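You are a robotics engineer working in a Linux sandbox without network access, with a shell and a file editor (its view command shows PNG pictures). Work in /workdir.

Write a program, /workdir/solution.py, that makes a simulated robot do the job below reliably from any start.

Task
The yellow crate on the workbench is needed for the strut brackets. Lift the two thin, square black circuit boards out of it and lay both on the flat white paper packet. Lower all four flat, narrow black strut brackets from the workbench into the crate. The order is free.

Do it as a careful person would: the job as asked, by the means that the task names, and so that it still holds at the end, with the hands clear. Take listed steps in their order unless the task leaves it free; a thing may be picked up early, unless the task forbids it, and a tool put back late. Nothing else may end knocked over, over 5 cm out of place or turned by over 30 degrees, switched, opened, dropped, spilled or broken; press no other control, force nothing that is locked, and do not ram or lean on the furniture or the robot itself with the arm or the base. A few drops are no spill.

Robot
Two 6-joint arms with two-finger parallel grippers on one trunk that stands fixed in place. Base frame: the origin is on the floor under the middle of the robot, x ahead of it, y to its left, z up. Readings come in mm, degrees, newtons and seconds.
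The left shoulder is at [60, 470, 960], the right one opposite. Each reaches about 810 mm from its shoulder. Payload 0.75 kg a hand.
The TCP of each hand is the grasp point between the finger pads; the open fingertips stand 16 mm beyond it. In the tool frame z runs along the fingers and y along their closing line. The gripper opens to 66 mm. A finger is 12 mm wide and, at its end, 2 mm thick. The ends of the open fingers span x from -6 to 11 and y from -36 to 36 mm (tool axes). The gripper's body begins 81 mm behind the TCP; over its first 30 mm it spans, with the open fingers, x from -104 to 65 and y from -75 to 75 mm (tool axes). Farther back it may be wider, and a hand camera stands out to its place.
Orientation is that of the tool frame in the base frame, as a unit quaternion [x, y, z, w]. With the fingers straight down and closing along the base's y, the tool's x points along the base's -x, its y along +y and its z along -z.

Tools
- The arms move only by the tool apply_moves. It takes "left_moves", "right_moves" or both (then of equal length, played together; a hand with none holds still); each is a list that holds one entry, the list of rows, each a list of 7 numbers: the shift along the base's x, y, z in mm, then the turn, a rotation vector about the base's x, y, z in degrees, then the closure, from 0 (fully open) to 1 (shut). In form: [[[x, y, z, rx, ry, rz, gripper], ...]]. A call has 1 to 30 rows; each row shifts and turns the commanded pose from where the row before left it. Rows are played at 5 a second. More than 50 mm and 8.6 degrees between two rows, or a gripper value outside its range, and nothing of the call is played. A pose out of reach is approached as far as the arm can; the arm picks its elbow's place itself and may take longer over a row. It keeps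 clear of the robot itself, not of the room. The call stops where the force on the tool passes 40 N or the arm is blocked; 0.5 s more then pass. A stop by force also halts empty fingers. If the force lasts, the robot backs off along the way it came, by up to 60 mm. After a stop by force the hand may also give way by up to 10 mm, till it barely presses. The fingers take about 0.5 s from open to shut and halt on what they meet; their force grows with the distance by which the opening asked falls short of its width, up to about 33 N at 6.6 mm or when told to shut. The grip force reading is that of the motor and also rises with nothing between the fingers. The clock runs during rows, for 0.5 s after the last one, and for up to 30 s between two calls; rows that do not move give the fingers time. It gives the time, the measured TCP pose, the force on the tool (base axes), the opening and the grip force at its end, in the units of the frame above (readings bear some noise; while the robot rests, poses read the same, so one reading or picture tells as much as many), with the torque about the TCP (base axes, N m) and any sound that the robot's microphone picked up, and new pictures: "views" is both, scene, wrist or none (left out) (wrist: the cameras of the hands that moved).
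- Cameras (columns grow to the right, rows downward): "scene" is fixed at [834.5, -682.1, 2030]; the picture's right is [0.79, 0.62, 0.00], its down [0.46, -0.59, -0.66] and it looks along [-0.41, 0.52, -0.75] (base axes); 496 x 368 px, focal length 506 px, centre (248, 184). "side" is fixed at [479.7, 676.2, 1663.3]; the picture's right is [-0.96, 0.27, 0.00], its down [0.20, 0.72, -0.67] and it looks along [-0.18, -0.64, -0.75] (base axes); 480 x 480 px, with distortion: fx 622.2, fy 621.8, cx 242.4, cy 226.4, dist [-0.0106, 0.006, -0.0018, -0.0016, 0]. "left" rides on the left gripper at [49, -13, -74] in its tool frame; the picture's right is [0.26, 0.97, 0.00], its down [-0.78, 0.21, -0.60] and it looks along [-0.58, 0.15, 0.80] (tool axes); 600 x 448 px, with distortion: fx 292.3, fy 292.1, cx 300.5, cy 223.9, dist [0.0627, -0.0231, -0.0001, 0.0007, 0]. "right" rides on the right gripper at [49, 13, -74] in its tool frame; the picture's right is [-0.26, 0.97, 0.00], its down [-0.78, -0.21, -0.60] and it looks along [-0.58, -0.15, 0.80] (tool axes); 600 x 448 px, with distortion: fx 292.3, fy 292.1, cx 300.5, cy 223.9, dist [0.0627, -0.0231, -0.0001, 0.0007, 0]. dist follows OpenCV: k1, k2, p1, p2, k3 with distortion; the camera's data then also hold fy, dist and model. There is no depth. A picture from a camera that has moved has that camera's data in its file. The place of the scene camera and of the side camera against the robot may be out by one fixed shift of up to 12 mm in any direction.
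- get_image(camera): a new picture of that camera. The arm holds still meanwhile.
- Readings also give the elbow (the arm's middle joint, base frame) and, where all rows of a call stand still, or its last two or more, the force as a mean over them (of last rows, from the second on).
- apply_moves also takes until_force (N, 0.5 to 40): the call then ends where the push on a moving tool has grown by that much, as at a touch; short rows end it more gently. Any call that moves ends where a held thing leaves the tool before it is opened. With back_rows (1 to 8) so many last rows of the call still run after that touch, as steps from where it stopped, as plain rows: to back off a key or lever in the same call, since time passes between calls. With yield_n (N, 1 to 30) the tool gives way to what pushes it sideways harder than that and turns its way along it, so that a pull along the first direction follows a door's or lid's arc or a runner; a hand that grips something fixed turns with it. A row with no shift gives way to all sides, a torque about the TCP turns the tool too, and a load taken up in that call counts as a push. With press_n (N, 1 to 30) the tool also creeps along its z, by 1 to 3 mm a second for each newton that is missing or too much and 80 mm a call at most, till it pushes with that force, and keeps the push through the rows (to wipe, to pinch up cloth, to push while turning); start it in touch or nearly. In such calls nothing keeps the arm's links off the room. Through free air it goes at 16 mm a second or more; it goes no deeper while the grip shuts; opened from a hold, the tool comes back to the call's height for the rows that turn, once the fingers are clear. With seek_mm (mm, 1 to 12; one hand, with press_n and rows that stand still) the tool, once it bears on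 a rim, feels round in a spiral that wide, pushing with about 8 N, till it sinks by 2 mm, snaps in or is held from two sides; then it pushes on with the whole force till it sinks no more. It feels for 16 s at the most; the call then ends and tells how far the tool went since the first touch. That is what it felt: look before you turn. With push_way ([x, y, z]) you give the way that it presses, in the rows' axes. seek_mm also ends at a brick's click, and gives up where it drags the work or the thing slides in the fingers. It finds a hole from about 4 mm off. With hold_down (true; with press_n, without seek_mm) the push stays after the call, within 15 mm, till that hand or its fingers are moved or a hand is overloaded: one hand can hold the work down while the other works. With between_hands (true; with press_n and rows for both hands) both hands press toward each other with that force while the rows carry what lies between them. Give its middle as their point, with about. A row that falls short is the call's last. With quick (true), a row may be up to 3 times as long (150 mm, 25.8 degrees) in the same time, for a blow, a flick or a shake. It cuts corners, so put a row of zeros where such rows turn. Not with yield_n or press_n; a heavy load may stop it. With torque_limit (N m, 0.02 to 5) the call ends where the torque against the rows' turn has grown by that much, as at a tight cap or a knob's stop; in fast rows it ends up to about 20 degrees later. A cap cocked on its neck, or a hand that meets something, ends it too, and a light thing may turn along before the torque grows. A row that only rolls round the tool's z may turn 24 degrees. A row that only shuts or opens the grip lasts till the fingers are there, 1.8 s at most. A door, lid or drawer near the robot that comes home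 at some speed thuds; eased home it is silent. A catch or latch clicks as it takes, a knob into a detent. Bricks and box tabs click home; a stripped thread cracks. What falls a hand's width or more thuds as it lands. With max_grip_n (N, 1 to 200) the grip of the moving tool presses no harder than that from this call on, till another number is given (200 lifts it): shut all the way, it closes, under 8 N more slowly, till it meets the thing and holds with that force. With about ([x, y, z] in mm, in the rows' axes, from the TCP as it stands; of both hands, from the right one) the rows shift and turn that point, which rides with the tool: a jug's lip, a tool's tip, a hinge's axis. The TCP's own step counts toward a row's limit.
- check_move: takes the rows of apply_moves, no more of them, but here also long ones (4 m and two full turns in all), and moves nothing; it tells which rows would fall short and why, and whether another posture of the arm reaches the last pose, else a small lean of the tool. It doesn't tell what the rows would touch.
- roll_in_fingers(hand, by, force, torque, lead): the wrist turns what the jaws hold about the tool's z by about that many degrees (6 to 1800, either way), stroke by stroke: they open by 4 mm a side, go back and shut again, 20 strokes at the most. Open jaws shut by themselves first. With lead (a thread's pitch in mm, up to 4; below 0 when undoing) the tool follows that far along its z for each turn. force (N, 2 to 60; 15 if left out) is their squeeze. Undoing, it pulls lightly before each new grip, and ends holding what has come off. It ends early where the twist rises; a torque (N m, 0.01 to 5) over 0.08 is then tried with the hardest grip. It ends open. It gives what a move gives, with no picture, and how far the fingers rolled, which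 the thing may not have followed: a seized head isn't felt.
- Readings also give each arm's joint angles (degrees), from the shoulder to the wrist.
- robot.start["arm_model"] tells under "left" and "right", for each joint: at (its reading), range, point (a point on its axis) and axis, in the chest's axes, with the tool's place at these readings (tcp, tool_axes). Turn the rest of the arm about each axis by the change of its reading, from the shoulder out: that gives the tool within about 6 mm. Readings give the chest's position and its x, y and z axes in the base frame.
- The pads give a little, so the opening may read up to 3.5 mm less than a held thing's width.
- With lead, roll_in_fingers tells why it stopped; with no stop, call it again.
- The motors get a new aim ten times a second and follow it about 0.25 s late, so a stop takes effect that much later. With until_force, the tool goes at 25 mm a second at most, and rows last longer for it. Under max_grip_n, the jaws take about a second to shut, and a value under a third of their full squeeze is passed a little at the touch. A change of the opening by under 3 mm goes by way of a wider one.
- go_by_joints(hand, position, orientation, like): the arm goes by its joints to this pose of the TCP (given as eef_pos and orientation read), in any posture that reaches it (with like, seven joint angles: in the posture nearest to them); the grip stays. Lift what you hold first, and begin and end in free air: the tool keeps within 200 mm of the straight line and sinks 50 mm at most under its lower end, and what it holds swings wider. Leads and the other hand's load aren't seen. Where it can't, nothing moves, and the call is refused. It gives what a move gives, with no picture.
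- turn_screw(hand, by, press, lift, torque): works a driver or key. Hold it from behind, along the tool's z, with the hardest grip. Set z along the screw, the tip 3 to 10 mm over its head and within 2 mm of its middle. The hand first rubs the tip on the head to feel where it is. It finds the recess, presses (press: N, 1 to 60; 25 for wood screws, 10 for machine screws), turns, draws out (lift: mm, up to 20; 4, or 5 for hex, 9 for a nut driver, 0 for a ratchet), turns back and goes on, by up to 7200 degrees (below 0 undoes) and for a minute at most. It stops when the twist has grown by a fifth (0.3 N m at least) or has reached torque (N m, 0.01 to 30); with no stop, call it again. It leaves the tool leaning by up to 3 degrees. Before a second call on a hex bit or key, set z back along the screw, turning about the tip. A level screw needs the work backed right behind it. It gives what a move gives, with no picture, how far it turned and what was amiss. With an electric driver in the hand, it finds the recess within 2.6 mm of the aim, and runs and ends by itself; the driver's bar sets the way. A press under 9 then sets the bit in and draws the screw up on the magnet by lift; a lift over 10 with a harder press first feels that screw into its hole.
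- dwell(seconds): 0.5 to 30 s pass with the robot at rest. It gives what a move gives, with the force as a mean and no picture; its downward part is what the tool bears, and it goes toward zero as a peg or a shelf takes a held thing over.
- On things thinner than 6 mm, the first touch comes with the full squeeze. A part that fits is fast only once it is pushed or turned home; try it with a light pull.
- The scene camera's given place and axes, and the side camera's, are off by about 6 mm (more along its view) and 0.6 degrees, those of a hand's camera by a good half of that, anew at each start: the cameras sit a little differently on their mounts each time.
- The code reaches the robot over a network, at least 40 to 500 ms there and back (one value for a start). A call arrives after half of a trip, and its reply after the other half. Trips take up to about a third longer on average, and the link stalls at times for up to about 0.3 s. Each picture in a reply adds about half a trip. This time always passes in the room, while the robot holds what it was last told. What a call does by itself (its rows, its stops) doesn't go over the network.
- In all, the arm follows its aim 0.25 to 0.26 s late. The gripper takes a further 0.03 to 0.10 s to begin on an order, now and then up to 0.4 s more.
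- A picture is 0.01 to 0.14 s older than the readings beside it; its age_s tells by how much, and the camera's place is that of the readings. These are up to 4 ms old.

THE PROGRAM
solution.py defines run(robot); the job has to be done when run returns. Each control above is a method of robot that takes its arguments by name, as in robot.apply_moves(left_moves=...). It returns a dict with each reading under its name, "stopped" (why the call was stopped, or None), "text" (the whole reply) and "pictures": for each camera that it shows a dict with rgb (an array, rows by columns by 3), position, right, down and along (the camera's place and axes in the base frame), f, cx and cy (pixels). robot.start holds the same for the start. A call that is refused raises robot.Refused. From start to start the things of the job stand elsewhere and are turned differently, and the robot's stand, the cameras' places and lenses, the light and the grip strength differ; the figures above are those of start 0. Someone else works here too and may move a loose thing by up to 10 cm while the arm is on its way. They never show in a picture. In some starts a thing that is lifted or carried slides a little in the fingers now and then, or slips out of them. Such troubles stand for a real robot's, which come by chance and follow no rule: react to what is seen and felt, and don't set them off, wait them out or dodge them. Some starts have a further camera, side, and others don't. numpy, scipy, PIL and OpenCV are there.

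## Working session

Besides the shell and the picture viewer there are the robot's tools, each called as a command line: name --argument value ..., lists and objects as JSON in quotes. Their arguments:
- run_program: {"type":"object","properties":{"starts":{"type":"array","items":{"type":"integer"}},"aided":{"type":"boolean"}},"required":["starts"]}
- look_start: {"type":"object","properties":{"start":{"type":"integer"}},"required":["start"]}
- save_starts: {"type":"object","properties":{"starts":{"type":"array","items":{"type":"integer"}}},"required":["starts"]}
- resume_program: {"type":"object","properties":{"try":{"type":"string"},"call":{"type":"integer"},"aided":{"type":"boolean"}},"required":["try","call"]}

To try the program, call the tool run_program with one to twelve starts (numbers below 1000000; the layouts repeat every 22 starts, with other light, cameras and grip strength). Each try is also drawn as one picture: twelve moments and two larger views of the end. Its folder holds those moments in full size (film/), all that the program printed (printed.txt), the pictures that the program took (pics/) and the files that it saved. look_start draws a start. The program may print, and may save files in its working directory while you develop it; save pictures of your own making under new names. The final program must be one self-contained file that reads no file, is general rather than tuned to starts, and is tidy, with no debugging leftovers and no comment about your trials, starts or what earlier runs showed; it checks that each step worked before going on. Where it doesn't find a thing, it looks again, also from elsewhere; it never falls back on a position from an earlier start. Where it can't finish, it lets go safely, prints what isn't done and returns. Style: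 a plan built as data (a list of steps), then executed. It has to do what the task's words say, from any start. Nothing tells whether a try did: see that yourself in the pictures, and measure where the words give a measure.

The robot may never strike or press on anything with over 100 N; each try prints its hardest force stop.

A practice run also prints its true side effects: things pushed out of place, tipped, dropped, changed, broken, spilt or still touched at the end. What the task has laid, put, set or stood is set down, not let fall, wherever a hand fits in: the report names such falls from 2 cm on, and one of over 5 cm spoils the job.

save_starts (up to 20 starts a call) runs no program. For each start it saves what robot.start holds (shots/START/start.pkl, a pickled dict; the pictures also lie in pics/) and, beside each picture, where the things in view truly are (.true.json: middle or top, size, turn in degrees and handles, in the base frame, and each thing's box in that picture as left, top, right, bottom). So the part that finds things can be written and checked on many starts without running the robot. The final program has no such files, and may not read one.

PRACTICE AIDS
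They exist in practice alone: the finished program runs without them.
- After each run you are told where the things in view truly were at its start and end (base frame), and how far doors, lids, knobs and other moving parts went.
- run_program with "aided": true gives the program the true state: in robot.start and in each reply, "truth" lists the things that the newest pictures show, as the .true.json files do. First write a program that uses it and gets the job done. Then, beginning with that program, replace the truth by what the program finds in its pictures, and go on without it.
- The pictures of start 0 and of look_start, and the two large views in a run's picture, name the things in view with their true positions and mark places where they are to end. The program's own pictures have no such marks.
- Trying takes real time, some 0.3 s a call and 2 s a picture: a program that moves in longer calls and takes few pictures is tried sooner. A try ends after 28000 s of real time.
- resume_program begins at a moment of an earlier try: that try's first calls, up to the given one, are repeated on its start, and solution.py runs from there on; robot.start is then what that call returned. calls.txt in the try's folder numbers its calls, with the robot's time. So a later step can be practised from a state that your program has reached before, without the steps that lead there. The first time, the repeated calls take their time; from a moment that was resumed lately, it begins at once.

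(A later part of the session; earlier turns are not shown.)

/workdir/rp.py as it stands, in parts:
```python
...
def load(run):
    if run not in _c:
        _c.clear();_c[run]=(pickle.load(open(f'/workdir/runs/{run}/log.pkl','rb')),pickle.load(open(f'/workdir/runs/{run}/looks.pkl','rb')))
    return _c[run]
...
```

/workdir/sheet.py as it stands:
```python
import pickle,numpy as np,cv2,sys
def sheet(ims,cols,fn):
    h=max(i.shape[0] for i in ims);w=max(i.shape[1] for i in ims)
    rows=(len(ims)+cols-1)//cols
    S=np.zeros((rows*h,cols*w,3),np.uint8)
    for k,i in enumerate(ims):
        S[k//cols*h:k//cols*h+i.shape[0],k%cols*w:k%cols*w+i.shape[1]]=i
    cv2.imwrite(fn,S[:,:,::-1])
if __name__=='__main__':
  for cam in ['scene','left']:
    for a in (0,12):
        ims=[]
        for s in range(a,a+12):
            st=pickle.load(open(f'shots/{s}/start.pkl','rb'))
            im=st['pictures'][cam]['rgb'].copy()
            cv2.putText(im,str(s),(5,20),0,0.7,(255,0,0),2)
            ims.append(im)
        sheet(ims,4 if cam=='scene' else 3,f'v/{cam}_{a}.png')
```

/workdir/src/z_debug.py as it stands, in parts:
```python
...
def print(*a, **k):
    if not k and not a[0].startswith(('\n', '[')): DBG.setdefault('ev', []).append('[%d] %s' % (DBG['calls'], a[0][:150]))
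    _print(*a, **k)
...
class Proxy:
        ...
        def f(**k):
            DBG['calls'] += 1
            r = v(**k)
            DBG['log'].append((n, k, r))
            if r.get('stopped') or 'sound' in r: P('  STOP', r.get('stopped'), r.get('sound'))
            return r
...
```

run_program --starts '[24,25,26,27,28,29]'

```text
start 24: the program ran to its end; ended at 114 s after 65 calls; force stops 0; side effects: table part was dropped, not set down; square sensor board was let fall 9 cm into its place; picture: runs/015_start24/film.png
truly, at the start (base frame, mm): square sensor board middle [364.0, -20.0, 907.0], turned -90.0 degrees; white packet middle [566.0, -156.0, 902.0], turned -179.0 degrees; square sensor board middle [415.0, -20.0, 908.0], turned -90.0 degrees; strut bracket middle [427.0, -153.0, 904.0], turned 141.0 degrees; yellow crate middle [389.0, -20.0, 936.0], turned -90.0 degrees; strut bracket middle [472.0, -140.0, 904.0], turned -126.0 degrees; strut bracket middle [470.0, -183.0, 904.0], turned -127.0 degrees; strut bracket middle [419.0, -206.0, 904.0], turned -124.0 degrees; nut bag middle [548.0, 34.0, 909.0], turned -63.0 degrees
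truly, at the end (base frame, mm): square sensor board middle [561.0, -191.0, 907.0], turned -86.0 degrees; white packet middle [567.0, -155.0, 902.0], turned -179.0 degrees; square sensor board middle [424.0, 112.0, 902.0], turned -100.0 degrees; strut bracket middle [427.0, -153.0, 904.0], turned 141.0 degrees; yellow crate middle [388.0, -15.0, 935.0], turned -89.0 degrees; strut bracket middle [472.0, -140.0, 904.0], turned -126.0 degrees; strut bracket middle [470.0, -183.0, 904.0], turned -127.0 degrees; strut bracket middle [419.0, -206.0, 904.0], turned -124.0 degrees; hex driver middle [372.0, -757.0, 909.0], turned 73.0 degrees; hex driver middle [489.0, -765.0, 908.0], turned 4.0 degrees
room at the board
lay board 2 on the packet: the hand has no room at the board
lay board 2 on the packet: the hand has no room at the board
lay board 2 on the packet: the hand has no room at the board
[65 114s]   move 1 [ 300.1 -470.  1140.     0.     0.     0. ] off [ 1.1 -2.   5.  -0.4  0.8 -0.1] lead [ 0.4 -0.5  0.4]
Not done: lay board 2 on the packet





















































































































































































































































































































































































































































































































































































































































































































































































































































































































































































































































































































































































































































































































































































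







































































































































































[27] variant 0 dropping at [431.  102.5 995.   -7.   24.2  27.7]
[29] lay board 1 on the packet: test drop
[64] lay board 2 on the packet: the hand has no room at the board
[64] lay board 2 on the packet: the hand has no room at the board
[64] lay board 2 on the packet: the hand has no room at the board
[64] lay board 2 on the packet: the hand has no room at the board
[64] lay board 2 on the packet: the hand has no room at the board
[64] lay board 2 on the packet: the hand has no room at the board
[64] lay board 2 on the packet: the hand has no room at the board
[65] Not done: lay board 2 on the packet
[65 114s] real time 219 cpu 19

start 25: the program ran to its end; ended at 151 s after 96 calls; force stops 0; side effects: none; picture: runs/015_start25/film.png
truly, at the start (base frame, mm): square sensor board middle [364.0, -20.0, 907.0], turned -90.0 degrees; white packet middle [588.0, -145.0, 902.0], turned 19.0 degrees; square sensor board middle [415.0, -20.0, 908.0], turned -90.0 degrees; strut bracket middle [427.0, -153.0, 904.0], turned 141.0 degrees; yellow crate middle [389.0, -20.0, 936.0], turned -90.0 degrees; strut bracket middle [472.0, -140.0, 904.0], turned -126.0 degrees; strut bracket middle [470.0, -183.0, 904.0], turned -127.0 degrees; strut bracket middle [419.0, -206.0, 904.0], turned -124.0 degrees
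truly, at the end (base frame, mm): square sensor board middle [589.0, -177.0, 907.0], turned -66.0 degrees; white packet middle [589.0, -144.0, 902.0], turned 19.0 degrees; square sensor board middle [572.0, -120.0, 907.0], turned -64.0 degrees; strut bracket middle [427.0, -153.0, 904.0], turned 141.0 degrees; yellow crate middle [388.0, -16.0, 935.0], turned -89.0 degrees; strut bracket middle [472.0, -140.0, 904.0], turned -126.0 degrees; strut bracket middle [470.0, -183.0, 904.0], turned -127.0 degrees; strut bracket middle [419.0, -206.0, 904.0], turned -124.0 degrees; cap screw middle [438.0, -732.0, 902.0], turned 111.0 degrees; hex driver middle [372.0, -757.0, 909.0], turned 73.0 degrees; hex driver middle [489.0, -765.0, 908.0], turned 4.0 degrees; cap screw middle [447.0, -798.0, 919.0], turned -84.0 degrees; cap screw middle [450.0, -805.0, 918.0], turned 120.0 degrees; cap screw middle [461.0, -806.0, 919.0], turned 7.0 degrees
1.5  0.5]
[90 139s]   move 1 [ 575.7 -124.2  902.    25.7   18.3    0.2] off [ 0.9 -0.5  4.8  0.1  0.2  0. ] lead [ 0.1 -1.4  0.8]
[91 140s]   move 1 [ 575.7 -124.2  899.    25.7   18.3    0.2] off [ 1.3 -0.5  7.7  0.3  0.8 -0.3] lead [ 0.4 -1.5  1. ]
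[91 140s]   touch -2.3 off [ 1.3 -0.5 -2.3  0.3  0.8 -0.3] F [20.0, 13.1, 11.5]
[93 143s]   opening 45.7 45.9 0.0
[94 146s]   move 7 [ 577.1 -124.7  995.    26.1   27.9    1. ] off [ 0.4 -0.3 -2.1 -0.1 -0.4 -0. ] lead [-1.7 -2.5  1.1]
[95 146s] look 24 [ 577 -125  993   26   27    1] ksss-kkk pa0.88/0.49 bo0.72/0.79 bo0.79/0.65
[95 146s] PLACED 393,-18,0 594,-148,-71 594,-182,23 578,-124,25 432,-157,140 477,-144,-126 424,-210,-124 475,-188,-127
[96 151s]   move 1 [ 300.  -469.9 1140.     0.     0.     0. ] off [-2.7 -1.6 12.5 -0.1  1.7  0. ] lead [-0.8 -0.8  0.1]
The job is done.





























































































































































































































































































































































































































































































































































































































































































































































































































































































































































































































































































































































































































































































































































































































































































































































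[28] variant 1 dropping at [420.2 -22.3 977.6   1.2  17.6   4.5]
[30] lay board 1 on the packet: test drop
[96] The job is done.
[96 151s] real time 294 cpu 23

start 26: the program ran to its end; ended at 173 s after 91 calls; force stops 0; side effects: table part was dropped, not set down; square sensor board was let fall 8 cm into its place; picture: runs/015_start26/film.png
truly, at the start (base frame, mm): square sensor board middle [364.0, -70.0, 907.0], turned -90.0 degrees; white packet middle [565.0, -202.0, 902.0], turned -173.0 degrees; square sensor board middle [415.0, -70.0, 908.0], turned -90.0 degrees; strut bracket middle [427.0, -203.0, 904.0], turned 141.0 degrees; yellow crate middle [389.0, -70.0, 936.0], turned -90.0 degrees; strut bracket middle [472.0, -190.0, 904.0], turned -126.0 degrees; strut bracket middle [470.0, -233.0, 904.0], turned -127.0 degrees; strut bracket middle [419.0, -256.0, 904.0], turned -124.0 degrees
truly, at the end (base frame, mm): square sensor board middle [555.0, -173.0, 907.0], turned -78.0 degrees; white packet middle [566.0, -201.0, 902.0], turned -173.0 degrees; square sensor board middle [569.0, -232.0, 907.0], turned -79.0 degrees; strut bracket middle [427.0, -203.0, 904.0], turned 141.0 degrees; yellow crate middle [389.0, -64.0, 935.0], turned -89.0 degrees; strut bracket middle [472.0, -190.0, 904.0], turned -126.0 degrees; strut bracket middle [470.0, -233.0, 904.0], turned -127.0 degrees; strut bracket middle [419.0, -256.0, 904.0], turned -124.0 degrees; cap screw middle [438.0, -782.0, 902.0], turned 111.0 degrees
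e 1 [ 559.7 -175.   901.1   10.3    9.8    1.1] off [-0.2 -0.   4.9 -0.2  1.1  0.6] lead [0.3 0.2 0.1]
[86 162s]   move 1 [ 559.7 -175.   898.1   10.3    9.8    1.1] off [ 0.  -0.   8.1 -0.1  2.2  0.9] lead [ 0.6  0.3 -0.1]
[86 162s]   touch -1.9 off [ 0.  -0.  -1.9 -0.1  2.2  0.9] F [15.9, 10.7, 10.4]
[88 165s]   opening 45.8 45.8 0.1
[89 168s]   move 7 [ 557.2 -175.9  995.    10.2   16.4    3.8] off [ 1.2  0.7 -0.5 -0.1 -0.   0.4] lead [ 0.7  0.4 -0.1]
[90 168s] look 24 [ 558 -175  995   10   16    5] kssskkkk pa0.84/0.57 bo0.72/0.79 bo0.73/1.00
[90 168s] PLACED 388,-66,0 565,-204,-84 554,-175,11 568,-234,9 468,-234,-128 425,-203,140 471,-191,-126 416,-257,-125
[91 173s]   move 1 [ 299.9 -470.  1140.     0.     0.     0. ] off [-1.9  1.6 14.  -0.4  1.4  0.9] lead [-1.6  2.8 -1.5]
The job is done.





























































































































































































































































































































































































































































































































































































































































































































































































































































































































































































































































































































































































































































































































































































































































































































































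[26] lay board 1 on the packet: stopped in row 4 (right hand): the held thing left the tool; the commanded pose is now the measured one
[91] The job is done.
[91 173s] real time 318 cpu 21

start 27: the program ran to its end; ended at 163 s after 91 calls; force stops 0; side effects: table part was dropped, not set down; square sensor board was let fall 10 cm into its place; picture: runs/015_start27/film.png
truly, at the start (base frame, mm): square sensor board middle [364.0, -20.0, 907.0], turned -90.0 degrees; white packet middle [563.0, -225.0, 902.0], turned 9.0 degrees; square sensor board middle [415.0, -20.0, 908.0], turned -90.0 degrees; strut bracket middle [427.0, -153.0, 904.0], turned 141.0 degrees; yellow crate middle [389.0, -20.0, 936.0], turned -90.0 degrees; strut bracket middle [472.0, -140.0, 904.0], turned -126.0 degrees; strut bracket middle [470.0, -184.0, 904.0], turned -127.0 degrees; strut bracket middle [419.0, -207.0, 904.0], turned -124.0 degrees
truly, at the end (base frame, mm): square sensor board middle [575.0, -264.0, 907.0], turned -93.0 degrees; white packet middle [568.0, -224.0, 902.0], turned 9.0 degrees; square sensor board middle [561.0, -193.0, 907.0], turned -166.0 degrees; strut bracket middle [427.0, -153.0, 904.0], turned 141.0 degrees; yellow crate middle [388.0, -10.0, 935.0], turned -89.0 degrees; strut bracket middle [472.0, -140.0, 904.0], turned -126.0 degrees; strut bracket middle [470.0, -184.0, 904.0], turned -127.0 degrees; strut bracket middle [419.0, -207.0, 904.0], turned -124.0 degrees; cap screw middle [438.0, -732.0, 902.0], turned 111.0 degrees; hex driver middle [372.0, -757.0, 909.0], turned 73.0 degrees; hex driver middle [489.0, -766.0, 908.0], turned 4.0 degrees; cap screw middle [447.0, -798.0,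 919.0], turned -85.0 degrees; cap screw middle [450.0, -805.0, 918.0], turned 120.0 degrees; cap screw middle [461.0, -806.0, 919.0], turned 7.0 degrees
lead [-0.7 -0.8  0.2]
[85 151s]   move 1 [ 559.5 -192.8  899.8   14.7    9.6   -0.4] off [2.  0.4 5.7 0.1 0.7 0.2] lead [-0.6 -0.5  0.2]
[86 152s]   move 1 [ 559.5 -192.8  896.8   14.7    9.6   -0.4] off [2.2 0.5 8.7 0.1 1.1 0.3] lead [-0.3 -0.4  0. ]
[86 152s]   touch -1.3 off [ 2.2  0.5 -1.3  0.1  1.1  0.3] F [20.0, 11.6, 12.1]
[88 155s]   opening 45.8 45.8 0.0
[89 158s]   move 7 [ 558.8 -193.2  995.    14.9   15.1    0.9] off [ 0.4  0.2 -6.7  0.1 -0.7  0. ] lead [-0.1 -2.2  0.9]
[90 158s] look 23 [ 559 -193  989   15   15    1] kssskkkk pa0.89/0.58 bo0.78/1.00 bo0.76/1.00
[90 158s] PLACED 384,-15,2 564,-223,-80 558,-193,14 573,-263,-2 466,-183,-126 468,-140,-125 420,-205,-124 424,-153,142
[91 163s]   move 1 [ 300. -470. 1140.    0.    0.    0.] off [-4.1 -0.7 13.3 -0.3  1.8  0.1] lead [-1.2 -0.5 -0.1]
The job is done.





































































































































































































































































































































































































































































































































































































































































































































































































































































































































































































































































































































































































































































































































































































































































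























































































[30] variant 3 dropping at [ 562.8 -225.7 1008.8    2.4   12.4    5.4]
[32] lay board 1 on the packet: test drop
[91] The job is done.
[91 163s] real time 311 cpu 19

start 28: the program ran to its end; ended at 158 s after 80 calls; force stops 0; side effects: square sensor board was let fall 4 cm into its place; picture: runs/015_start28/film.png
truly, at the start (base frame, mm): square sensor board middle [364.0, -20.0, 907.0], turned -90.0 degrees; white packet middle [587.0, -134.0, 902.0], turned -73.0 degrees; square sensor board middle [415.0, -20.0, 908.0], turned -90.0 degrees; strut bracket middle [427.0, -153.0, 904.0], turned 141.0 degrees; yellow crate middle [389.0, -20.0, 936.0], turned -90.0 degrees; strut bracket middle [472.0, -140.0, 904.0], turned -126.0 degrees; strut bracket middle [470.0, -184.0, 904.0], turned -127.0 degrees; strut bracket middle [419.0, -207.0, 904.0], turned -124.0 degrees; nut bag middle [548.0, 34.0, 909.0], turned -63.0 degrees
truly, at the end (base frame, mm): square sensor board middle [425.0, 111.0, 902.0], turned -92.0 degrees; white packet middle [588.0, -134.0, 902.0], turned -73.0 degrees; square sensor board middle [559.0, -145.0, 907.0], turned -69.0 degrees; strut bracket middle [427.0, -153.0, 904.0], turned 141.0 degrees; yellow crate middle [388.0, -19.0, 935.0], turned -88.0 degrees; strut bracket middle [472.0, -140.0, 904.0], turned -126.0 degrees; strut bracket middle [470.0, -184.0, 904.0], turned -127.0 degrees; strut bracket middle [419.0, -207.0, 904.0], turned -124.0 degrees; cap screw middle [438.0, -732.0, 902.0], turned 111.0 degrees; hex driver middle [372.0, -757.0, 909.0], turned 73.0 degrees; hex driver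 middle [489.0, -766.0, 908.0], turned 4.0 degrees; cap screw middle [447.0, -798.0, 919.0], turned -85.0 degrees; cap screw middle [450.0, -805.0, 918.0], turned 120.0 degrees; cap screw middle [445.0, -813.0, 915.0], turned 55.0 degrees
oom at the board
lay board 2 on the packet: the hand has no room at the board
lay board 2 on the packet: the hand has no room at the board
lay board 2 on the packet: the hand has no room at the board
lay board 2 on the packet: the hand has no room at the board
lay board 2 on the packet: the hand has no room at the board
Not done: lay board 2 on the packet





























































































































































































































































































































































































































































































































































































































































































































































































































































































































































































































































































































































































































































































































































































































































































































































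[27] variant 4 dropping at [446.9 103.9 940.5  -7.4  22.9  25.1]
[29] lay board 1 on the packet: test drop
[80] lay board 2 on the packet: the hand has no room at the board
[80] lay board 2 on the packet: the hand has no room at the board
[80] lay board 2 on the packet: the hand has no room at the board
[80] lay board 2 on the packet: the hand has no room at the board
[80] lay board 2 on the packet: the hand has no room at the board
[80] lay board 2 on the packet: the hand has no room at the board
[80] lay board 2 on the packet: the hand has no room at the board
[80] Not done: lay board 2 on the packet
[80 156s] real time 291 cpu 25

start 29: the program ran to its end; ended at 204 s after 112 calls; force stops 0; side effects: none; picture: runs/015_start29/film.png
truly, at the start (base frame, mm): square sensor board middle [364.0, -20.0, 907.0], turned -90.0 degrees; white packet middle [580.0, -156.0, 902.0], turned 108.0 degrees; square sensor board middle [415.0, -20.0, 908.0], turned -90.0 degrees; strut bracket middle [427.0, -153.0, 904.0], turned 141.0 degrees; yellow crate middle [389.0, -20.0, 936.0], turned -90.0 degrees; strut bracket middle [472.0, -140.0, 904.0], turned -126.0 degrees; strut bracket middle [470.0, -183.0, 904.0], turned -127.0 degrees; strut bracket middle [419.0, -206.0, 904.0], turned -124.0 degrees; nut bag middle [548.0, 34.0, 909.0], turned -63.0 degrees
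truly, at the end (base frame, mm): square sensor board middle [600.0, -152.0, 907.0], turned -67.0 degrees; white packet middle [582.0, -157.0, 902.0], turned 108.0 degrees; square sensor board middle [552.0, -167.0, 907.0], turned -160.0 degrees; strut bracket middle [427.0, -153.0, 904.0], turned 141.0 degrees; yellow crate middle [388.0, -17.0, 935.0], turned -90.0 degrees; strut bracket middle [472.0, -140.0, 904.0], turned -126.0 degrees; strut bracket middle [470.0, -183.0, 904.0], turned -127.0 degrees; strut bracket middle [419.0, -206.0, 904.0], turned -124.0 degrees; cap screw middle [438.0, -732.0, 902.0], turned 111.0 degrees; hex driver middle [372.0, -757.0, 909.0], turned 73.0 degrees; hex driver middle [489.0, -765.0, 908.0], turned 4.0 degrees; cap screw middle [447.0, -798.0, 919.0], turned -84.0 degrees; cap screw middle [445.0, -813.0, 915.0], turned 55.0 degrees
3 -1.3  0.6]
[106 192s]   move 1 [ 598.1 -150.4  901.4   23.4   17.9    1.2] off [ 0.8 -0.2  5.3  0.1  0.6 -0.1] lead [-0.4 -0.6 -0. ]
[107 193s]   move 1 [ 598.1 -150.4  898.4   23.4   17.9    1.2] off [ 1.4 -0.3  8.3  0.   1.1 -0.1] lead [-0.1 -0.5  0. ]
[107 193s]   touch -4.7 off [ 1.4 -0.3 -4.7  0.   1.1 -0.1] F [23.0, 14.7, 13.4]
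[109 196s]   opening 45.9 46.1 0.1
[110 199s]   move 7 [ 596.8 -151.9  995.    23.3   28.     2.3] off [ 1.8 -0.4  3.8 -0.1  0.1 -0.1] lead [-2.2 -1.2  0.2]
[111 199s] look 32 [ 599 -152  999   23   28    2] kskskkkk pa0.79/0.33 bo0.78/0.58
[111 199s] PLACED 386,-18,0 581,-155,18 551,-165,20 599,-150,23 471,-180,-127 426,-151,140 471,-138,-125 418,-205,-123
[112 204s]   move 1 [ 299.8 -469.8 1140.     0.     0.     0. ] off [-2.9 -1.7 12.2  0.   2.3 -0.1] lead [-0.8 -0.5 -0.1]
The job is done.





























































































































































































































































































































































































































































































































































































































































































































































































































































































































































































































































































































































































































































































































































































































































































































































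[26] variant 5 dropping at [453.6 -21.1 978.8   0.4  12.1   5.3]
[28] lay board 1 on the packet: test drop
[112] The job is done.
[112 204s] real time 375 cpu 25
```

```bash
cd /workdir && grep -v '^$' runs/015_start26/printed.txt | sed -n 22,62p | cut -c1-190; echo; grep -v '^$' runs/015_start29/printed.txt | grep -v ' move ' | sed -n 20,50p | cut -c1-190
```

```text
[10 21s]   discovered board 2 [365.3 -66.9   0. ]
[10 21s] look 4 [ 355  -80 1042   26    1    0] skssssss br0.83/0.66 br0.82/0.99 br0.67/0.50 br0.73/0.95
[11 25s]   move 1 [ 357.7  -87.8 1035.    51.5    0.3    0. ] off [-0.8  0.7 -1.1  0.3 -0.1  0.2] lead [-2.  -0.4  0.1]
[12 25s] look 5 [ 357  -89 1033   52    0    1] sksssssk cr0.93/0.70 bo0.89/1.00 bo0.90/1.00 br0.84/0.69 br0.87/0.96 br0.85/0.94
[13 30s]   move 1 [412.4 -72.5 995.   -0.4   7.2   0.2] off [-1.2 -0.9 -0.7  0.1  0.2 -0.1] lead [ 0.6 -2.3  0.6]
[14 31s]   opening 49.0 49.0 0.0
[15 31s] look 6 [412 -73 994  -1   8   0] skksssks cr0.93/0.35 bo0.82/1.00 br0.80/0.42 br0.82/0.98 br0.80/0.62
[16 35s]   move 5 [414.1 -70.9 947.4  -0.5   7.2   0.2] off [ 0.  -0.1  6.  -0.5  0.4  0.2] lead [-1.4 -0.4  0.1]
[17 35s] look 7 [414 -71 953  -1   8   0] kksskkkk bo0.87/0.27 bo0.82/1.00
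[18 38s]   move 2 [414.4 -71.  933.4  -0.6   7.2   0.2] off [ 0.  -0.7 -5.8  0.2 -0.4 -0.3] lead [ 0.2 -0.8  0.4]
[19 40s]   move 1 [414.4 -71.  918.4  -0.6   7.2   0.2] off [ 0.6 -0.7  0.7  0.  -0.1 -0.1] lead [-0.7 -0.6  0.2]
[20 40s] look 8 [415 -72 919  -1   7   0] kksskkkk bo0.83/0.36 bo0.86/0.97
[20 40s]  aim board 3 [414.7 -71.3 905.4  -0.7   7.2   0.2] cost 2.9
[21 43s]   move 1 [414.7 -71.3 902.4  -0.7   7.2   0.2] off [ 0.6  1.   3.6 -0.1  0.8  0.7] lead [-0.5 -0.3  0.1]
[22 44s]   move 1 [414.7 -71.3 898.4  -0.7   7.2   0.2] off [ 0.6  1.3  7.6 -0.1  1.3  1.4] lead [-0.1 -0.3 -0. ]
[22 44s]   touch 0.6 off [ 0.6  1.3  0.6 -0.1  1.3  1.4] F [8.8, 12.9, 14.4]
[23 46s]   opening 0.0 38.8 32.2
[24 49s]   move 7 [416.3 -69.3 995.   -0.9   8.7   1.8] off [ 1.2  1.5 -1.5 -0.4  0.2  0.3] lead [ 0.1 -2.   0.9]
[25 52s]   move 1 [ 563.3 -205.5  995.    -1.3   12.     2. ] off [-0.2  0.2  1.3  0.3  0.1  0. ] lead [ 0.3 -2.1  0.9]
[26 52s]   STOP stopped in row 4 (right hand): the held thing left the tool; the commanded pose is now the measured one None
lay board 1 on the packet: stopped in row 4 (right hand): the held thing left the tool; the commanded pose is now the measured one
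[28 57s]   move 3 [ 559.3 -207.3  995.    -1.1   13.8    2.9] off [ 3.8  3.2 13.7 -0.1  1.1  0.8] lead [-2.   1.  -0.3]
[29 60s]   move 1 [ 368.   -89.3 1035.    50.5    0.3    0. ] off [ 4.2 -1.5 15.4 -0.   1.6  1. ] lead [-0.3  2.5 -1.7]
[30 62s]   opening 66.0 66.0 0.1
[31 62s]   discovered board 3 [ 562.9 -211.4   15. ]
[31 62s] look 9 [ 371  -88 1052   50    2    0] sssssssk cr0.83/0.69 pa0.87/0.37 bo0.86/1.00 br0.82/0.81 br0.84/0.87 br0.84/0.95
[32 67s]   move 1 [ 564.2 -213.7  995.    15.    13.5    1.3] off [ 2.   1.5 13.1  0.4  1.5  0. ] lead [ 0.4  0.8 -0.9]
[33 69s]   opening 49.0 49.0 0.1
[34 69s] look 10 [ 568 -210 1006   15   15    1] kskskkkk pa0.86/0.54 bo0.78/0.69
[35 73s]   move 5 [ 563.5 -213.4  947.3   14.5    9.1    0.3] off [ 0.8  0.6  2.5 -0.2  0.6  0.5] lead [ 0.7  0.1 -0.1]
[36 73s] look 11 [ 564 -213  950   14   10    1] kskskkkk pa0.90/0.40 bo0.77/1.00
[37 76s]   move 2 [ 563.5 -213.4  933.3   14.7    7.6    0. ] off [ 0.1 -1.1  2.9 -0.3  0.4 -0.1] lead [ 1.  -0.  -0.1]
[38 77s]   move 1 [ 563.5 -213.4  918.3   14.7    7.6    0. ] off [ 1.1 -0.1  0.5 -0.1 -0.1 -0.1] lead [ 0.8  0.8 -0.6]
[39 77s] look 12 [ 565 -213  918   15    8    0] kskskkkk pa0.91/0.33 bo0.93/0.98
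[39 77s]  aim board 3 [ 564.4 -213.   905.3   14.7    7.6    0. ] cost 0.0
[40 81s]   move 1 [ 564.4 -213.   902.3   14.7    7.6    0. ] off [0.6 0.8 2.3 0.4 0.3 0.2] lead [-0.2  0.9 -0.6]
[41 82s]   move 1 [ 564.4 -213.   898.3   14.7    7.6    0. ] off [0.9 0.7 6.2 0.3 0.7 0.3] lead [ 0.1  1.1 -0.8]
[42 83s]   move 1 [ 564.4 -213.   895.3   14.7    7.6    0. ] off [1.2 0.7 9.3 0.2 1.7 0.5] lead [ 0.5  0.8 -0.6]
[42 83s]   touch -0.7 off [ 1.2  0.7 -0.7  0.2  1.7  0.5] F [15.9, 9.5, 12.1]
[43 86s]   opening 0.0 38.8 32.5
[44 88s]   move 7 [ 566.7 -212.8  995.    14.9   15.4    1.7] off [ 2.4 -0.3  1.3  0.2  0.3 -0.2] lead [-2.   1.7 -0.9]

[12 23s] look 5 [ 348  -49 1033   55    5    1] sksssssk cr0.92/0.71 bo0.92/1.00 bo0.90/1.00 br0.91/0.61 br0.86/0.98 br0.85/0.94
[14 30s]   opening 49.0 49.0 0.0
[15 30s] look 6 [412 -24 995   0  18   6] skkssssk cr0.94/0.37 bo0.89/0.87 br0.85/0.63 br0.84/0.98 br0.89/0.49
[17 34s] look 7 [411 -22 948   1  14   1] kksskkkk bo0.90/0.25 bo0.88/1.00
[20 38s] look 8 [413 -21 915   0  12  -1] kksskkkk bo0.92/0.41 bo0.88/0.90
[20 38s]  aim board 3 [414.9 -20.1 905.9   0.2  12.8  -0.3] cost 3.1
[22 42s]   touch -0.3 off [ 1.2  0.4 -0.3 -0.   0.2  0.1] F [10.6, 15.1, 9.7]
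[23 44s]   opening 0.0 38.9 30.0
variant 5 dropping at [453.6 -21.1 978.8   0.4  12.1   5.3]
[27 51s]   opening 43.0 42.8 0.1
[28 53s]   opening 0.0 0.0 17.8
lay board 1 on the packet: test drop
[32 61s]   opening 66.0 65.9 0.1
[33 61s] look 9 [ 359  -55 1039   54    6    0] skk-sssk cr0.81/0.69 br0.88/0.80 br0.87/0.96 br0.85/0.95
[35 66s]   opening 49.0 49.0 0.1
[36 66s] look 10 [361 -20 996   1  10   3] skk-kkks cr0.90/0.42 br0.82/0.55
[38 70s] look 11 [360 -21 945   0   7  -1] kk--kkkk 
[41 78s]   opening 66.0 65.9 0.1
[42 78s] look 12 [ 339  -53 1046   56    4    1] sk--sssk cr0.81/0.75 br0.89/0.72 br0.83/0.98 br0.86/0.94
[44 81s] look 13 [ 361  -53 1031   55    6    0] sk--sssk cr0.90/0.68 br0.93/0.67 br0.91/0.97 br0.91/0.93
[46 85s] look 14 [ 337  -30 1028   10   10    0] ss--ksks cr0.84/0.73 pa0.91/0.45 br0.88/0.60 br0.79/0.94
[48 90s] look 15 [ 387  -69 1031   99    8    0] sk--kkkk cr0.87/0.72
[50 95s]   discovered board 2 [367.9  -2.3 -10. ]
[50 95s] look 16 [ 289  -53 1101   26   10    0] sks-ssks cr0.81/0.96 br0.87/0.61 br0.84/0.96 br0.76/1.00
[52 99s]   discovered board 3 [352.8 -21.1   5. ]
[52 99s] look 17 [ 357  -54 1034   54    6    1] skkssssk cr0.87/0.69 br0.92/0.71 br0.89/0.97 br0.90/0.94
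[54 105s]   opening 49.0 49.0 0.1
[55 105s] look 18 [372   7 994  89  16  -2] skskkkkk cr0.96/0.32 bo0.89/0.62
[57 108s] look 19 [370   8 946  89  12   1] kksskkkk bo0.82/0.66 bo0.78/0.31
[60 112s] look 20 [370   7 915  89  10   2] kksskkkk bo0.74/0.68 bo0.56/0.40
[60 112s]  aim board 2 [370.4   7.7 906.2  88.5  10.5   1.5] cost 12.9
```

View /workdir/runs/015_start26/film.png

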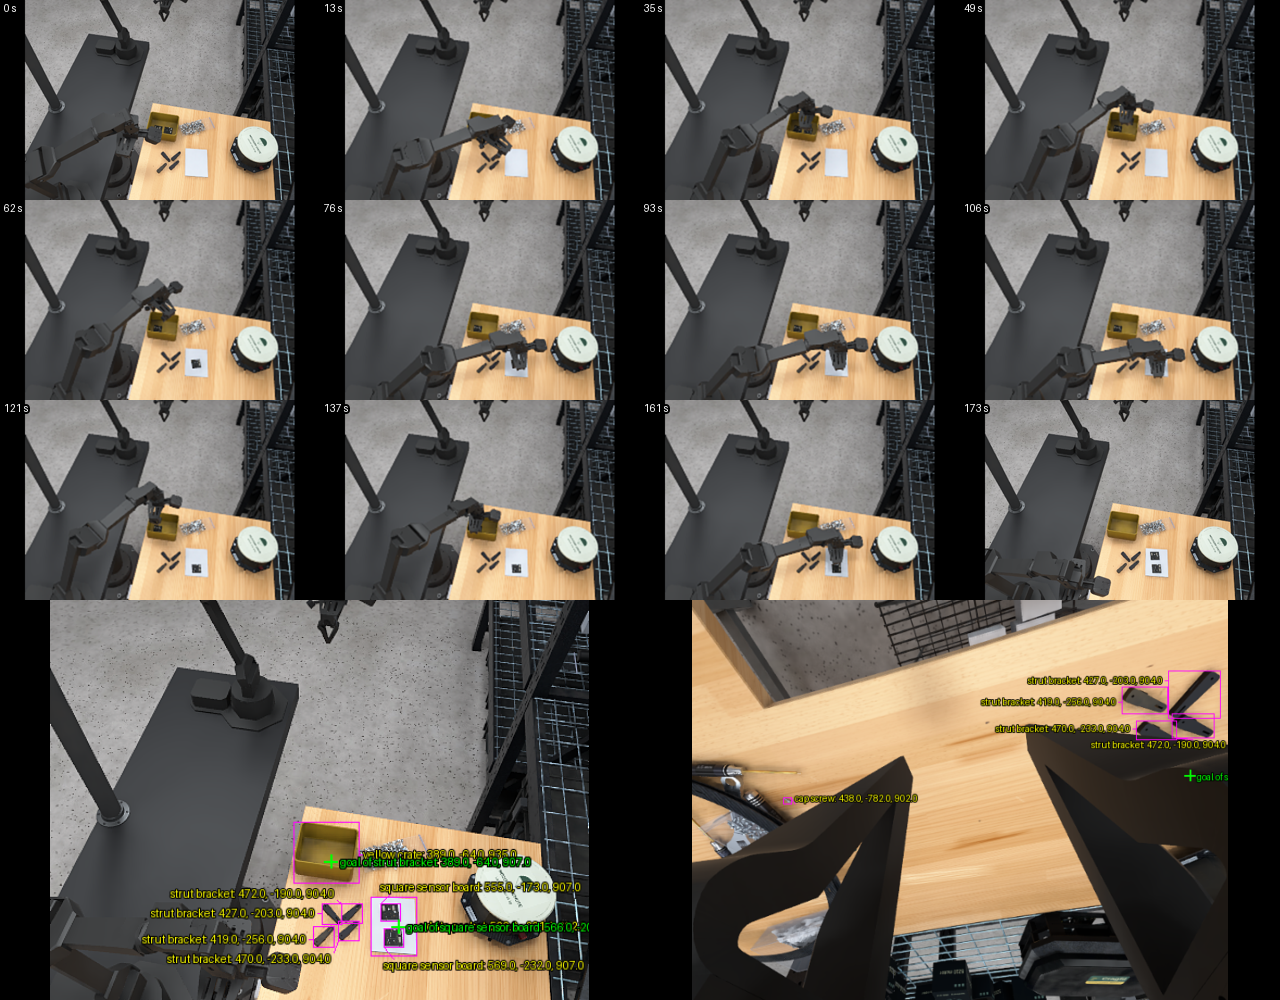

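```bash
cd /workdir && sed -n 20,30p runs/015_start26/calls.txt | cut -c1-200; cat > solution.py <<'E'
import numpy as np, pickle
def run(robot):
    ims=[];d=0
    def snap(t,r): ims.append((t,r['right_opening'],robot.get_image(camera='right')['pictures']['right']['rgb']))
    r=robot.dwell(seconds=1);snap('a',r)
    r=robot.dwell(seconds=25);snap('b',r);print('after wait',r['right_opening'])
    for k in range(24):
        s=1 if k%4<2 else -1
        r=robot.apply_moves(right_moves=[[[0,-s*10,0,0,0,0,1]]*5],views='none');d+=50
        print(d,r['right_opening'],r['stopped']);snap(str(d),r)
        if r['stopped']:break
    pickle.dump(ims,open('ims.pkl','wb'))
E
```

```text
20 40.2 s get_image
21 42.9 s apply_moves
22 44.3 s apply_moves
23 46.5 s apply_moves
24 49.1 s apply_moves
25 52.4 s apply_moves
26 54.0 s apply_moves
27 55.5 s apply_moves
28 57.4 s apply_moves
29 60.4 s apply_moves
30 62.4 s apply_moves
```

resume_program --try "015_start26" --call 24

```text
start 26: the program ran to its end; ended at 135 s after 46 calls; force stops 0; side effects: table part was dropped, not set down; square sensor board was let fall 8 cm into its place; picture: runs/016_start26/film.png
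truly, at the start (base frame, mm): square sensor board middle [364.0, -70.0, 907.0], turned -90.0 degrees; white packet middle [565.0, -202.0, 902.0], turned -173.0 degrees; square sensor board middle [415.0, -70.0, 908.0], turned -90.0 degrees; strut bracket middle [427.0, -203.0, 904.0], turned 141.0 degrees; yellow crate middle [389.0, -70.0, 936.0], turned -90.0 degrees; strut bracket middle [472.0, -190.0, 904.0], turned -126.0 degrees; strut bracket middle [470.0, -233.0, 904.0], turned -127.0 degrees; strut bracket middle [419.0, -256.0, 904.0], turned -124.0 degrees
truly, at the end (base frame, mm): square sensor board middle [363.0, -69.0, 906.0], turned -88.0 degrees; white packet middle [565.0, -202.0, 902.0], turned -173.0 degrees; square sensor board middle [415.0, -42.0, 906.0], turned 90.0 degrees; strut bracket middle [427.0, -203.0, 904.0], turned 141.0 degrees; yellow crate middle [388.0, -67.0, 935.0], turned -88.0 degrees; strut bracket middle [472.0, -190.0, 904.0], turned -126.0 degrees; strut bracket middle [470.0, -233.0, 904.0], turned -127.0 degrees; strut bracket middle [419.0, -256.0, 904.0], turned -124.0 degrees; nut bag middle [549.0, -16.0, 909.0], turned -63.0 degrees; parachute pod middle [803.0, -118.0, 955.0], turned -62.0 degrees; round pod lid middle [803.0, -118.0, 1014.0], turned -62.0 degrees
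after wait 38.8
50 38.8 None
100 38.8 None
150 38.8 None
200 38.8 None
250 38.8 None
300 38.8 None
350 38.8 None
400 38.8 None
450 38.8 None
500 38.8 None
550 38.8 None
600 38.8 None
650 38.8 None
700 38.8 None
750 38.8 None
800 38.8 None
850 38.8 None
900 38.8 None
950 38.8 None
1000 38.8 None
1050 0.0 stopped in row 4 (right hand): the held thing left the tool; the commanded pose is now the measured one
```

```bash
cd /workdir && cat > cs.py <<'E'
import pickle,sys,cv2,numpy as np
from sheet import sheet
ims=pickle.load(open(f'runs/{sys.argv[1]}/ims.pkl','rb'));out=[]
ref=cv2.cvtColor(ims[0][2],cv2.COLOR_RGB2GRAY).astype(np.float32)
def shift(g,box):
    x0,y0,x1,y1=box;r=cv2.matchTemplate(cv2.resize(g[y0-8:y1+8,x0-8:x1+8],None,fx=8,fy=8,interpolation=cv2.INTER_CUBIC),cv2.resize(ref[y0:y1,x0:x1],None,fx=8,fy=8,interpolation=cv2.INTER_CUBIC),cv2.TM_CCOEFF_NORMED)
    _,m,_,p=cv2.minMaxLoc(r);return '%.2f,%.2f(%.2f)'%(p[0]/8-8,p[1]/8-8,m)
for t,o,im in ims:
    g=cv2.cvtColor(im,cv2.COLOR_RGB2GRAY).astype(np.float32)
    print(t,o,shift(g,(240,135,285,165)),shift(g,(290,120,335,150)),shift(g,(275,180,340,210)))
    c=np.clip((im/255)**0.6*255,0,255).astype(np.uint8)[40:270,170:450].copy();cv2.putText(c,str(t),(5,20),0,0.7,(255,255,0),2);out.append(cv2.resize(c,None,fx=1.5,fy=1.5))
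sheet([out[int(k)] for k in sys.argv[2:]],3,'v/s.png')
E
python3 cs.py 016_start26 0 1 5 12 20 21
```

```text
a 38.8 0.00,0.00(1.00) 0.00,0.00(1.00) 0.00,0.00(1.00)
b 38.8 0.00,0.00(0.99) 0.00,0.00(0.98) 0.00,0.00(0.99)
50 38.8 0.00,0.00(0.97) 0.00,0.00(0.96) 0.25,-0.38(0.86)
100 38.8 0.00,0.00(0.97) 0.00,0.00(0.94) 0.12,0.25(0.98)
150 38.8 0.00,0.00(0.96) 0.00,0.12(0.96) 0.00,0.12(0.99)
200 38.8 0.00,0.00(0.99) 0.00,0.12(0.98) 0.00,0.00(0.99)
250 38.8 0.00,0.00(0.96) 0.00,0.12(0.96) 0.25,-0.38(0.86)
300 38.8 0.00,0.00(0.95) 0.00,0.00(0.94) 0.12,0.12(0.98)
350 38.8 0.00,0.00(0.96) 0.00,0.12(0.96) 0.00,0.12(0.99)
400 38.8 0.00,0.12(0.98) 0.00,0.12(0.98) 0.00,0.12(0.99)
450 38.8 0.12,0.12(0.96) 0.00,0.12(0.96) 0.25,-0.38(0.86)
500 38.8 0.00,0.12(0.95) 0.00,0.12(0.94) 0.00,0.12(0.99)
550 38.8 0.12,0.12(0.96) 0.00,0.12(0.96) 0.00,0.12(0.99)
600 38.8 0.12,0.12(0.98) 0.00,0.12(0.98) 0.00,0.12(0.99)
650 38.8 0.12,0.12(0.96) 0.00,0.12(0.96) 0.25,-0.38(0.86)
700 38.8 0.12,0.12(0.96) 0.12,0.12(0.93) 0.12,0.25(0.98)
750 38.8 0.12,0.12(0.95) 0.00,0.12(0.96) 0.00,0.12(0.99)
800 38.8 0.12,0.12(0.99) 0.12,0.12(0.98) 0.00,0.12(0.99)
850 38.8 0.12,0.12(0.96) 0.12,0.12(0.97) 0.25,-0.25(0.86)
900 38.8 0.12,0.12(0.95) 0.00,0.12(0.94) 0.12,0.25(0.98)
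950 38.8 0.12,0.12(0.96) 0.00,0.25(0.96) 0.00,0.12(0.99)
1000 38.8 0.12,0.25(0.98) 0.12,0.12(0.97) 0.00,0.12(0.99)
1050 0.0 8.00,8.00(0.09) 4.25,7.12(0.41) 8.00,8.00(0.08)
```

View /workdir/v/s.png

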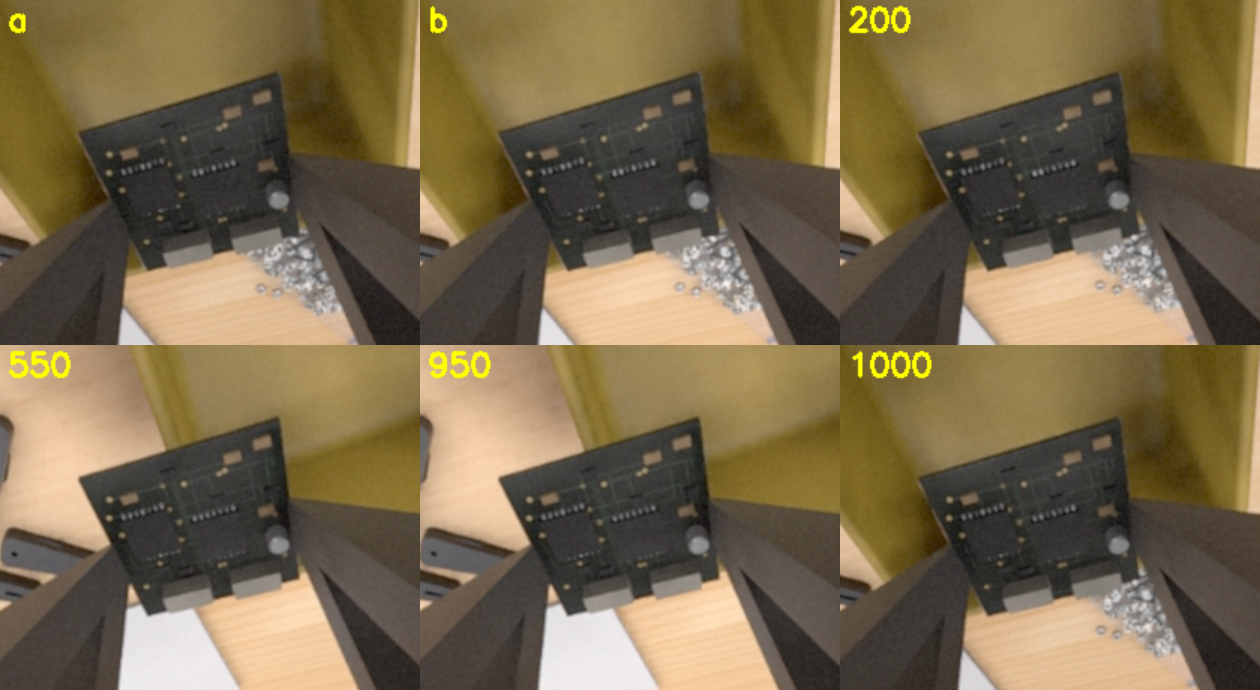

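```bash
cd /workdir && for r in runs/008_* runs/009_* runs/010_* runs/015_*; do grep -A6 ' aim board' $r/printed.txt | grep -E 'aim board|touch' | sed -E 's/.*aim board . \[(.*)\] cost.*/A \1/; s/.*touch ([-0-9.]+) off \[(.*)\] F.*/T \1 \2/' | awk -v r=$r '/^A/{ar=$7;al=$6} /^T/{printf "%s z %.1f lean %.1f roll %.1f | ", "", $2, al+$7, ar+$8} END{print r}'; done
cat > solution.py <<'E'
import numpy as np, pickle
L=pickle.load(open('/workdir/runs/015_start26/log.pkl','rb'))
def run(robot):
    r=robot.apply_moves(right_moves=[[[0,0,0,0,0,0,1]]*4],max_grip_n=8,views='none');print(r['right_opening'],r['right_grasp_force'])
    for n in (25,26):
        r=robot.apply_moves(**L[n][1]);print(n,r['right_opening'],r['right_grasp_force'],r['stopped'])
    for k in range(8):
        if r['stopped']:break
        r=robot.apply_moves(right_moves=[([[0,0,20,0,0,0,1]]*3+[[0,0,-20,0,0,0,1]]*3)*5],views='none');print(k,r['right_opening'],r['stopped'])
E
```

```text
 z 1.4 lean 13.5 roll 0.3 |  z 8.1 lean 4.9 roll -0.5 |  z 4.0 lean 5.0 roll -0.6 |  z 7.8 lean 5.7 roll -0.5 |  z 1.8 lean 5.3 roll 0.0 |  z 1.8 lean 14.1 roll -0.5 | runs/008_start2
 z 1.7 lean 10.6 roll 2.6 |  z 1.1 lean 5.6 roll 2.0 | runs/009_start0
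 z 0.6 lean 11.7 roll 0.1 |  z 1.4 lean 4.3 roll 0.8 | runs/009_start1
runs/009_start11
 z 0.5 lean 7.9 roll 1.2 |  z 1.8 lean 7.0 roll 1.2 | runs/009_start15
 z 0.9 lean 5.3 roll 0.6 |  z -0.9 lean 13.5 roll 0.3 | runs/009_start3
 z 0.1 lean 12.3 roll 1.2 |  z 1.2 lean 8.8 roll 0.5 | runs/009_start5
 z 2.0 lean 13.0 roll 1.2 |  z 0.8 lean 7.2 roll 0.4 | runs/010_start10
 z 1.2 lean 13.9 roll 0.7 |  z 1.9 lean 3.6 roll 1.0 | runs/010_start11
 z 0.4 lean 9.0 roll 0.3 |  z 0.9 lean 17.5 roll -0.2 | runs/010_start12
 z 0.2 lean 9.2 roll 0.6 |  z 0.7 lean 2.9 roll 0.2 |  z 0.7 lean 20.6 roll 0.4 | runs/010_start21
 z 0.8 lean 6.0 roll 0.4 |  z 1.7 lean 15.4 roll -0.1 | runs/010_start6
 z 1.3 lean 13.2 roll 0.3 |  z 1.5 lean 8.6 roll 0.9 | runs/010_start7
 z 0.8 lean 9.6 roll 0.6 |  z 1.2 lean 18.7 roll 0.2 | runs/010_start8
 z 0.5 lean 12.5 roll 0.8 |  z 1.0 lean 6.3 roll 0.7 | runs/010_start9
 z 0.2 lean 12.6 roll 0.4 |  z 1.2 lean 6.8 roll 1.4 | runs/015_start24
 z 1.1 lean 14.0 roll 0.3 |  z 1.3 lean 6.2 roll 1.2 |  z 0.8 lean 13.1 roll -0.4 | runs/015_start25
 z 0.6 lean 8.5 roll 1.6 |  z -0.7 lean 9.3 roll 0.5 |  z 1.9 lean 9.0 roll 1.8 | runs/015_start26
 z 1.2 lean 12.0 roll 0.6 |  z 0.6 lean 6.3 roll 0.4 |  z 0.3 lean 10.3 roll -0.5 | runs/015_start27
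 z 0.4 lean 4.9 roll 0.2 |  z 1.2 lean 13.9 roll 1.6 | runs/015_start28
 z -0.3 lean 13.0 roll -0.2 |  z -2.2 lean 11.0 roll 1.0 |  z 0.7 lean 2.4 roll 0.6 | runs/015_start29
```

resume_program --try "015_start26" --call 24

```text
start 26: the program ran to its end; ended at 87 s after 8 calls; force stops 0; side effects: none; picture: runs/017_start26/film.png
truly, at the start (base frame, mm): square sensor board middle [364.0, -70.0, 907.0], turned -90.0 degrees; white packet middle [565.0, -202.0, 902.0], turned -173.0 degrees; square sensor board middle [415.0, -70.0, 908.0], turned -90.0 degrees; strut bracket middle [427.0, -203.0, 904.0], turned 141.0 degrees; yellow crate middle [389.0, -70.0, 936.0], turned -90.0 degrees; strut bracket middle [472.0, -190.0, 904.0], turned -126.0 degrees; strut bracket middle [470.0, -233.0, 904.0], turned -127.0 degrees; strut bracket middle [419.0, -256.0, 904.0], turned -124.0 degrees
truly, at the end (base frame, mm): square sensor board middle [363.0, -69.0, 906.0], turned -88.0 degrees; white packet middle [565.0, -202.0, 902.0], turned -173.0 degrees; square sensor board middle [551.0, -201.0, 907.0], turned -104.0 degrees; strut bracket middle [427.0, -203.0, 904.0], turned 141.0 degrees; yellow crate middle [388.0, -67.0, 935.0], turned -88.0 degrees; strut bracket middle [472.0, -190.0, 904.0], turned -126.0 degrees; strut bracket middle [470.0, -233.0, 904.0], turned -127.0 degrees; strut bracket middle [419.0, -256.0, 904.0], turned -124.0 degrees; nut bag middle [549.0, -16.0, 909.0], turned -63.0 degrees; parachute pod middle [803.0, -118.0, 955.0], turned -62.0 degrees; round pod lid middle [803.0, -118.0, 1014.0], turned -62.0 degrees
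39.2 8.4
25 39.2 8.3 None
26 39.2 8.4 None
0 39.2 None
1 39.2 None
2 39.2 None
3 39.2 None
4 28.2 stopped in row 9 (right hand): the held thing left the tool; the commanded pose is now the measured one
```

```bash
cd /workdir && cat > solution.py <<'E'
import numpy as np, pickle
from scipy.spatial.transform import Rotation
L=pickle.load(open('/workdir/runs/015_start26/log.pkl','rb'))
def ori(r): return np.round(Rotation.from_matrix(Rotation.from_quat(r['right_orientation']).as_matrix()@np.diag([-1,1,-1])).as_euler('ZYX',degrees=True),2),r['right_eef_pos']
def run(robot):
    c=L[22][1]['right_moves'][0][-1][-1]
    print(ori(robot.start))
    r=robot.apply_moves(right_moves=[[[0,0,0,-0.9,0,0,c]]*2+[[0,0,0,0,0,0,c]]],about=[0,0,-16],views='none');print(ori(r))
    r=robot.apply_moves(**L[23][1]);print(ori(r),r['right_opening'])
    for n in (24,25,26):
        r=robot.apply_moves(**L[n][1]);print(n,r['right_opening'],r['right_grasp_force'],r['stopped'])
    for k in range(16):
        if r['stopped']:break
        r=robot.apply_moves(right_moves=[([[0,0,20,0,0,0,1]]*3+[[0,0,-20,0,0,0,1]]*3)*5],views='none');print(k,r['right_opening'],r['stopped'],end='; ')
    robot.dwell(seconds=3)
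E
```

```text
(no output)
```

resume_program --try "015_start26" --call 22

```text
start 26: the program ran to its end; ended at 144 s after 18 calls; force stops 0; side effects: table part was dropped, not set down; square sensor board was let fall 7 cm into its place; picture: runs/018_start26/film.png
truly, at the start (base frame, mm): square sensor board middle [364.0, -70.0, 907.0], turned -90.0 degrees; white packet middle [565.0, -202.0, 902.0], turned -173.0 degrees; square sensor board middle [415.0, -70.0, 908.0], turned -90.0 degrees; strut bracket middle [427.0, -203.0, 904.0], turned 141.0 degrees; yellow crate middle [389.0, -70.0, 936.0], turned -90.0 degrees; strut bracket middle [472.0, -190.0, 904.0], turned -126.0 degrees; strut bracket middle [470.0, -233.0, 904.0], turned -127.0 degrees; strut bracket middle [419.0, -256.0, 904.0], turned -124.0 degrees
truly, at the end (base frame, mm): square sensor board middle [363.0, -71.0, 906.0], turned -89.0 degrees; white packet middle [565.0, -202.0, 902.0], turned -173.0 degrees; square sensor board middle [579.0, -187.0, 907.0], turned -115.0 degrees; strut bracket middle [427.0, -203.0, 904.0], turned 141.0 degrees; yellow crate middle [388.0, -71.0, 935.0], turned -89.0 degrees; strut bracket middle [472.0, -190.0, 904.0], turned -126.0 degrees; strut bracket middle [470.0, -233.0, 904.0], turned -127.0 degrees; strut bracket middle [419.0, -256.0, 904.0], turned -124.0 degrees; nut bag middle [549.0, -16.0, 909.0], turned -63.0 degrees; parachute pod middle [803.0, -118.0, 955.0], turned -62.0 degrees; round pod lid middle [803.0, -118.0, 1014.0], turned -62.0 degrees
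(array([ -0.18, -12.51,   1.63]), [414.7, -59.8, 923.2])
(array([  0.23, -12.29,  -0.03]), [413.7, -61.0, 922.4])
(array([  0.26, -12.52,  -0.26]), [414.0, -60.1, 922.9]) 38.8
24 38.8 33.0 None
25 38.8 32.9 None
26 38.8 32.8 None
0 38.8 None; 1 38.8 None; 2 38.8 None; 3 38.8 None; 4 38.8 None; 5 38.8 None; 6 38.8 None; 7 38.8 None; 8 38.8 None; 9 38.8 None; 10 38.8 None; 11 0.0 stopped in row 30 (right hand): the held thing left the tool; the commanded pose is now the measured one;
```

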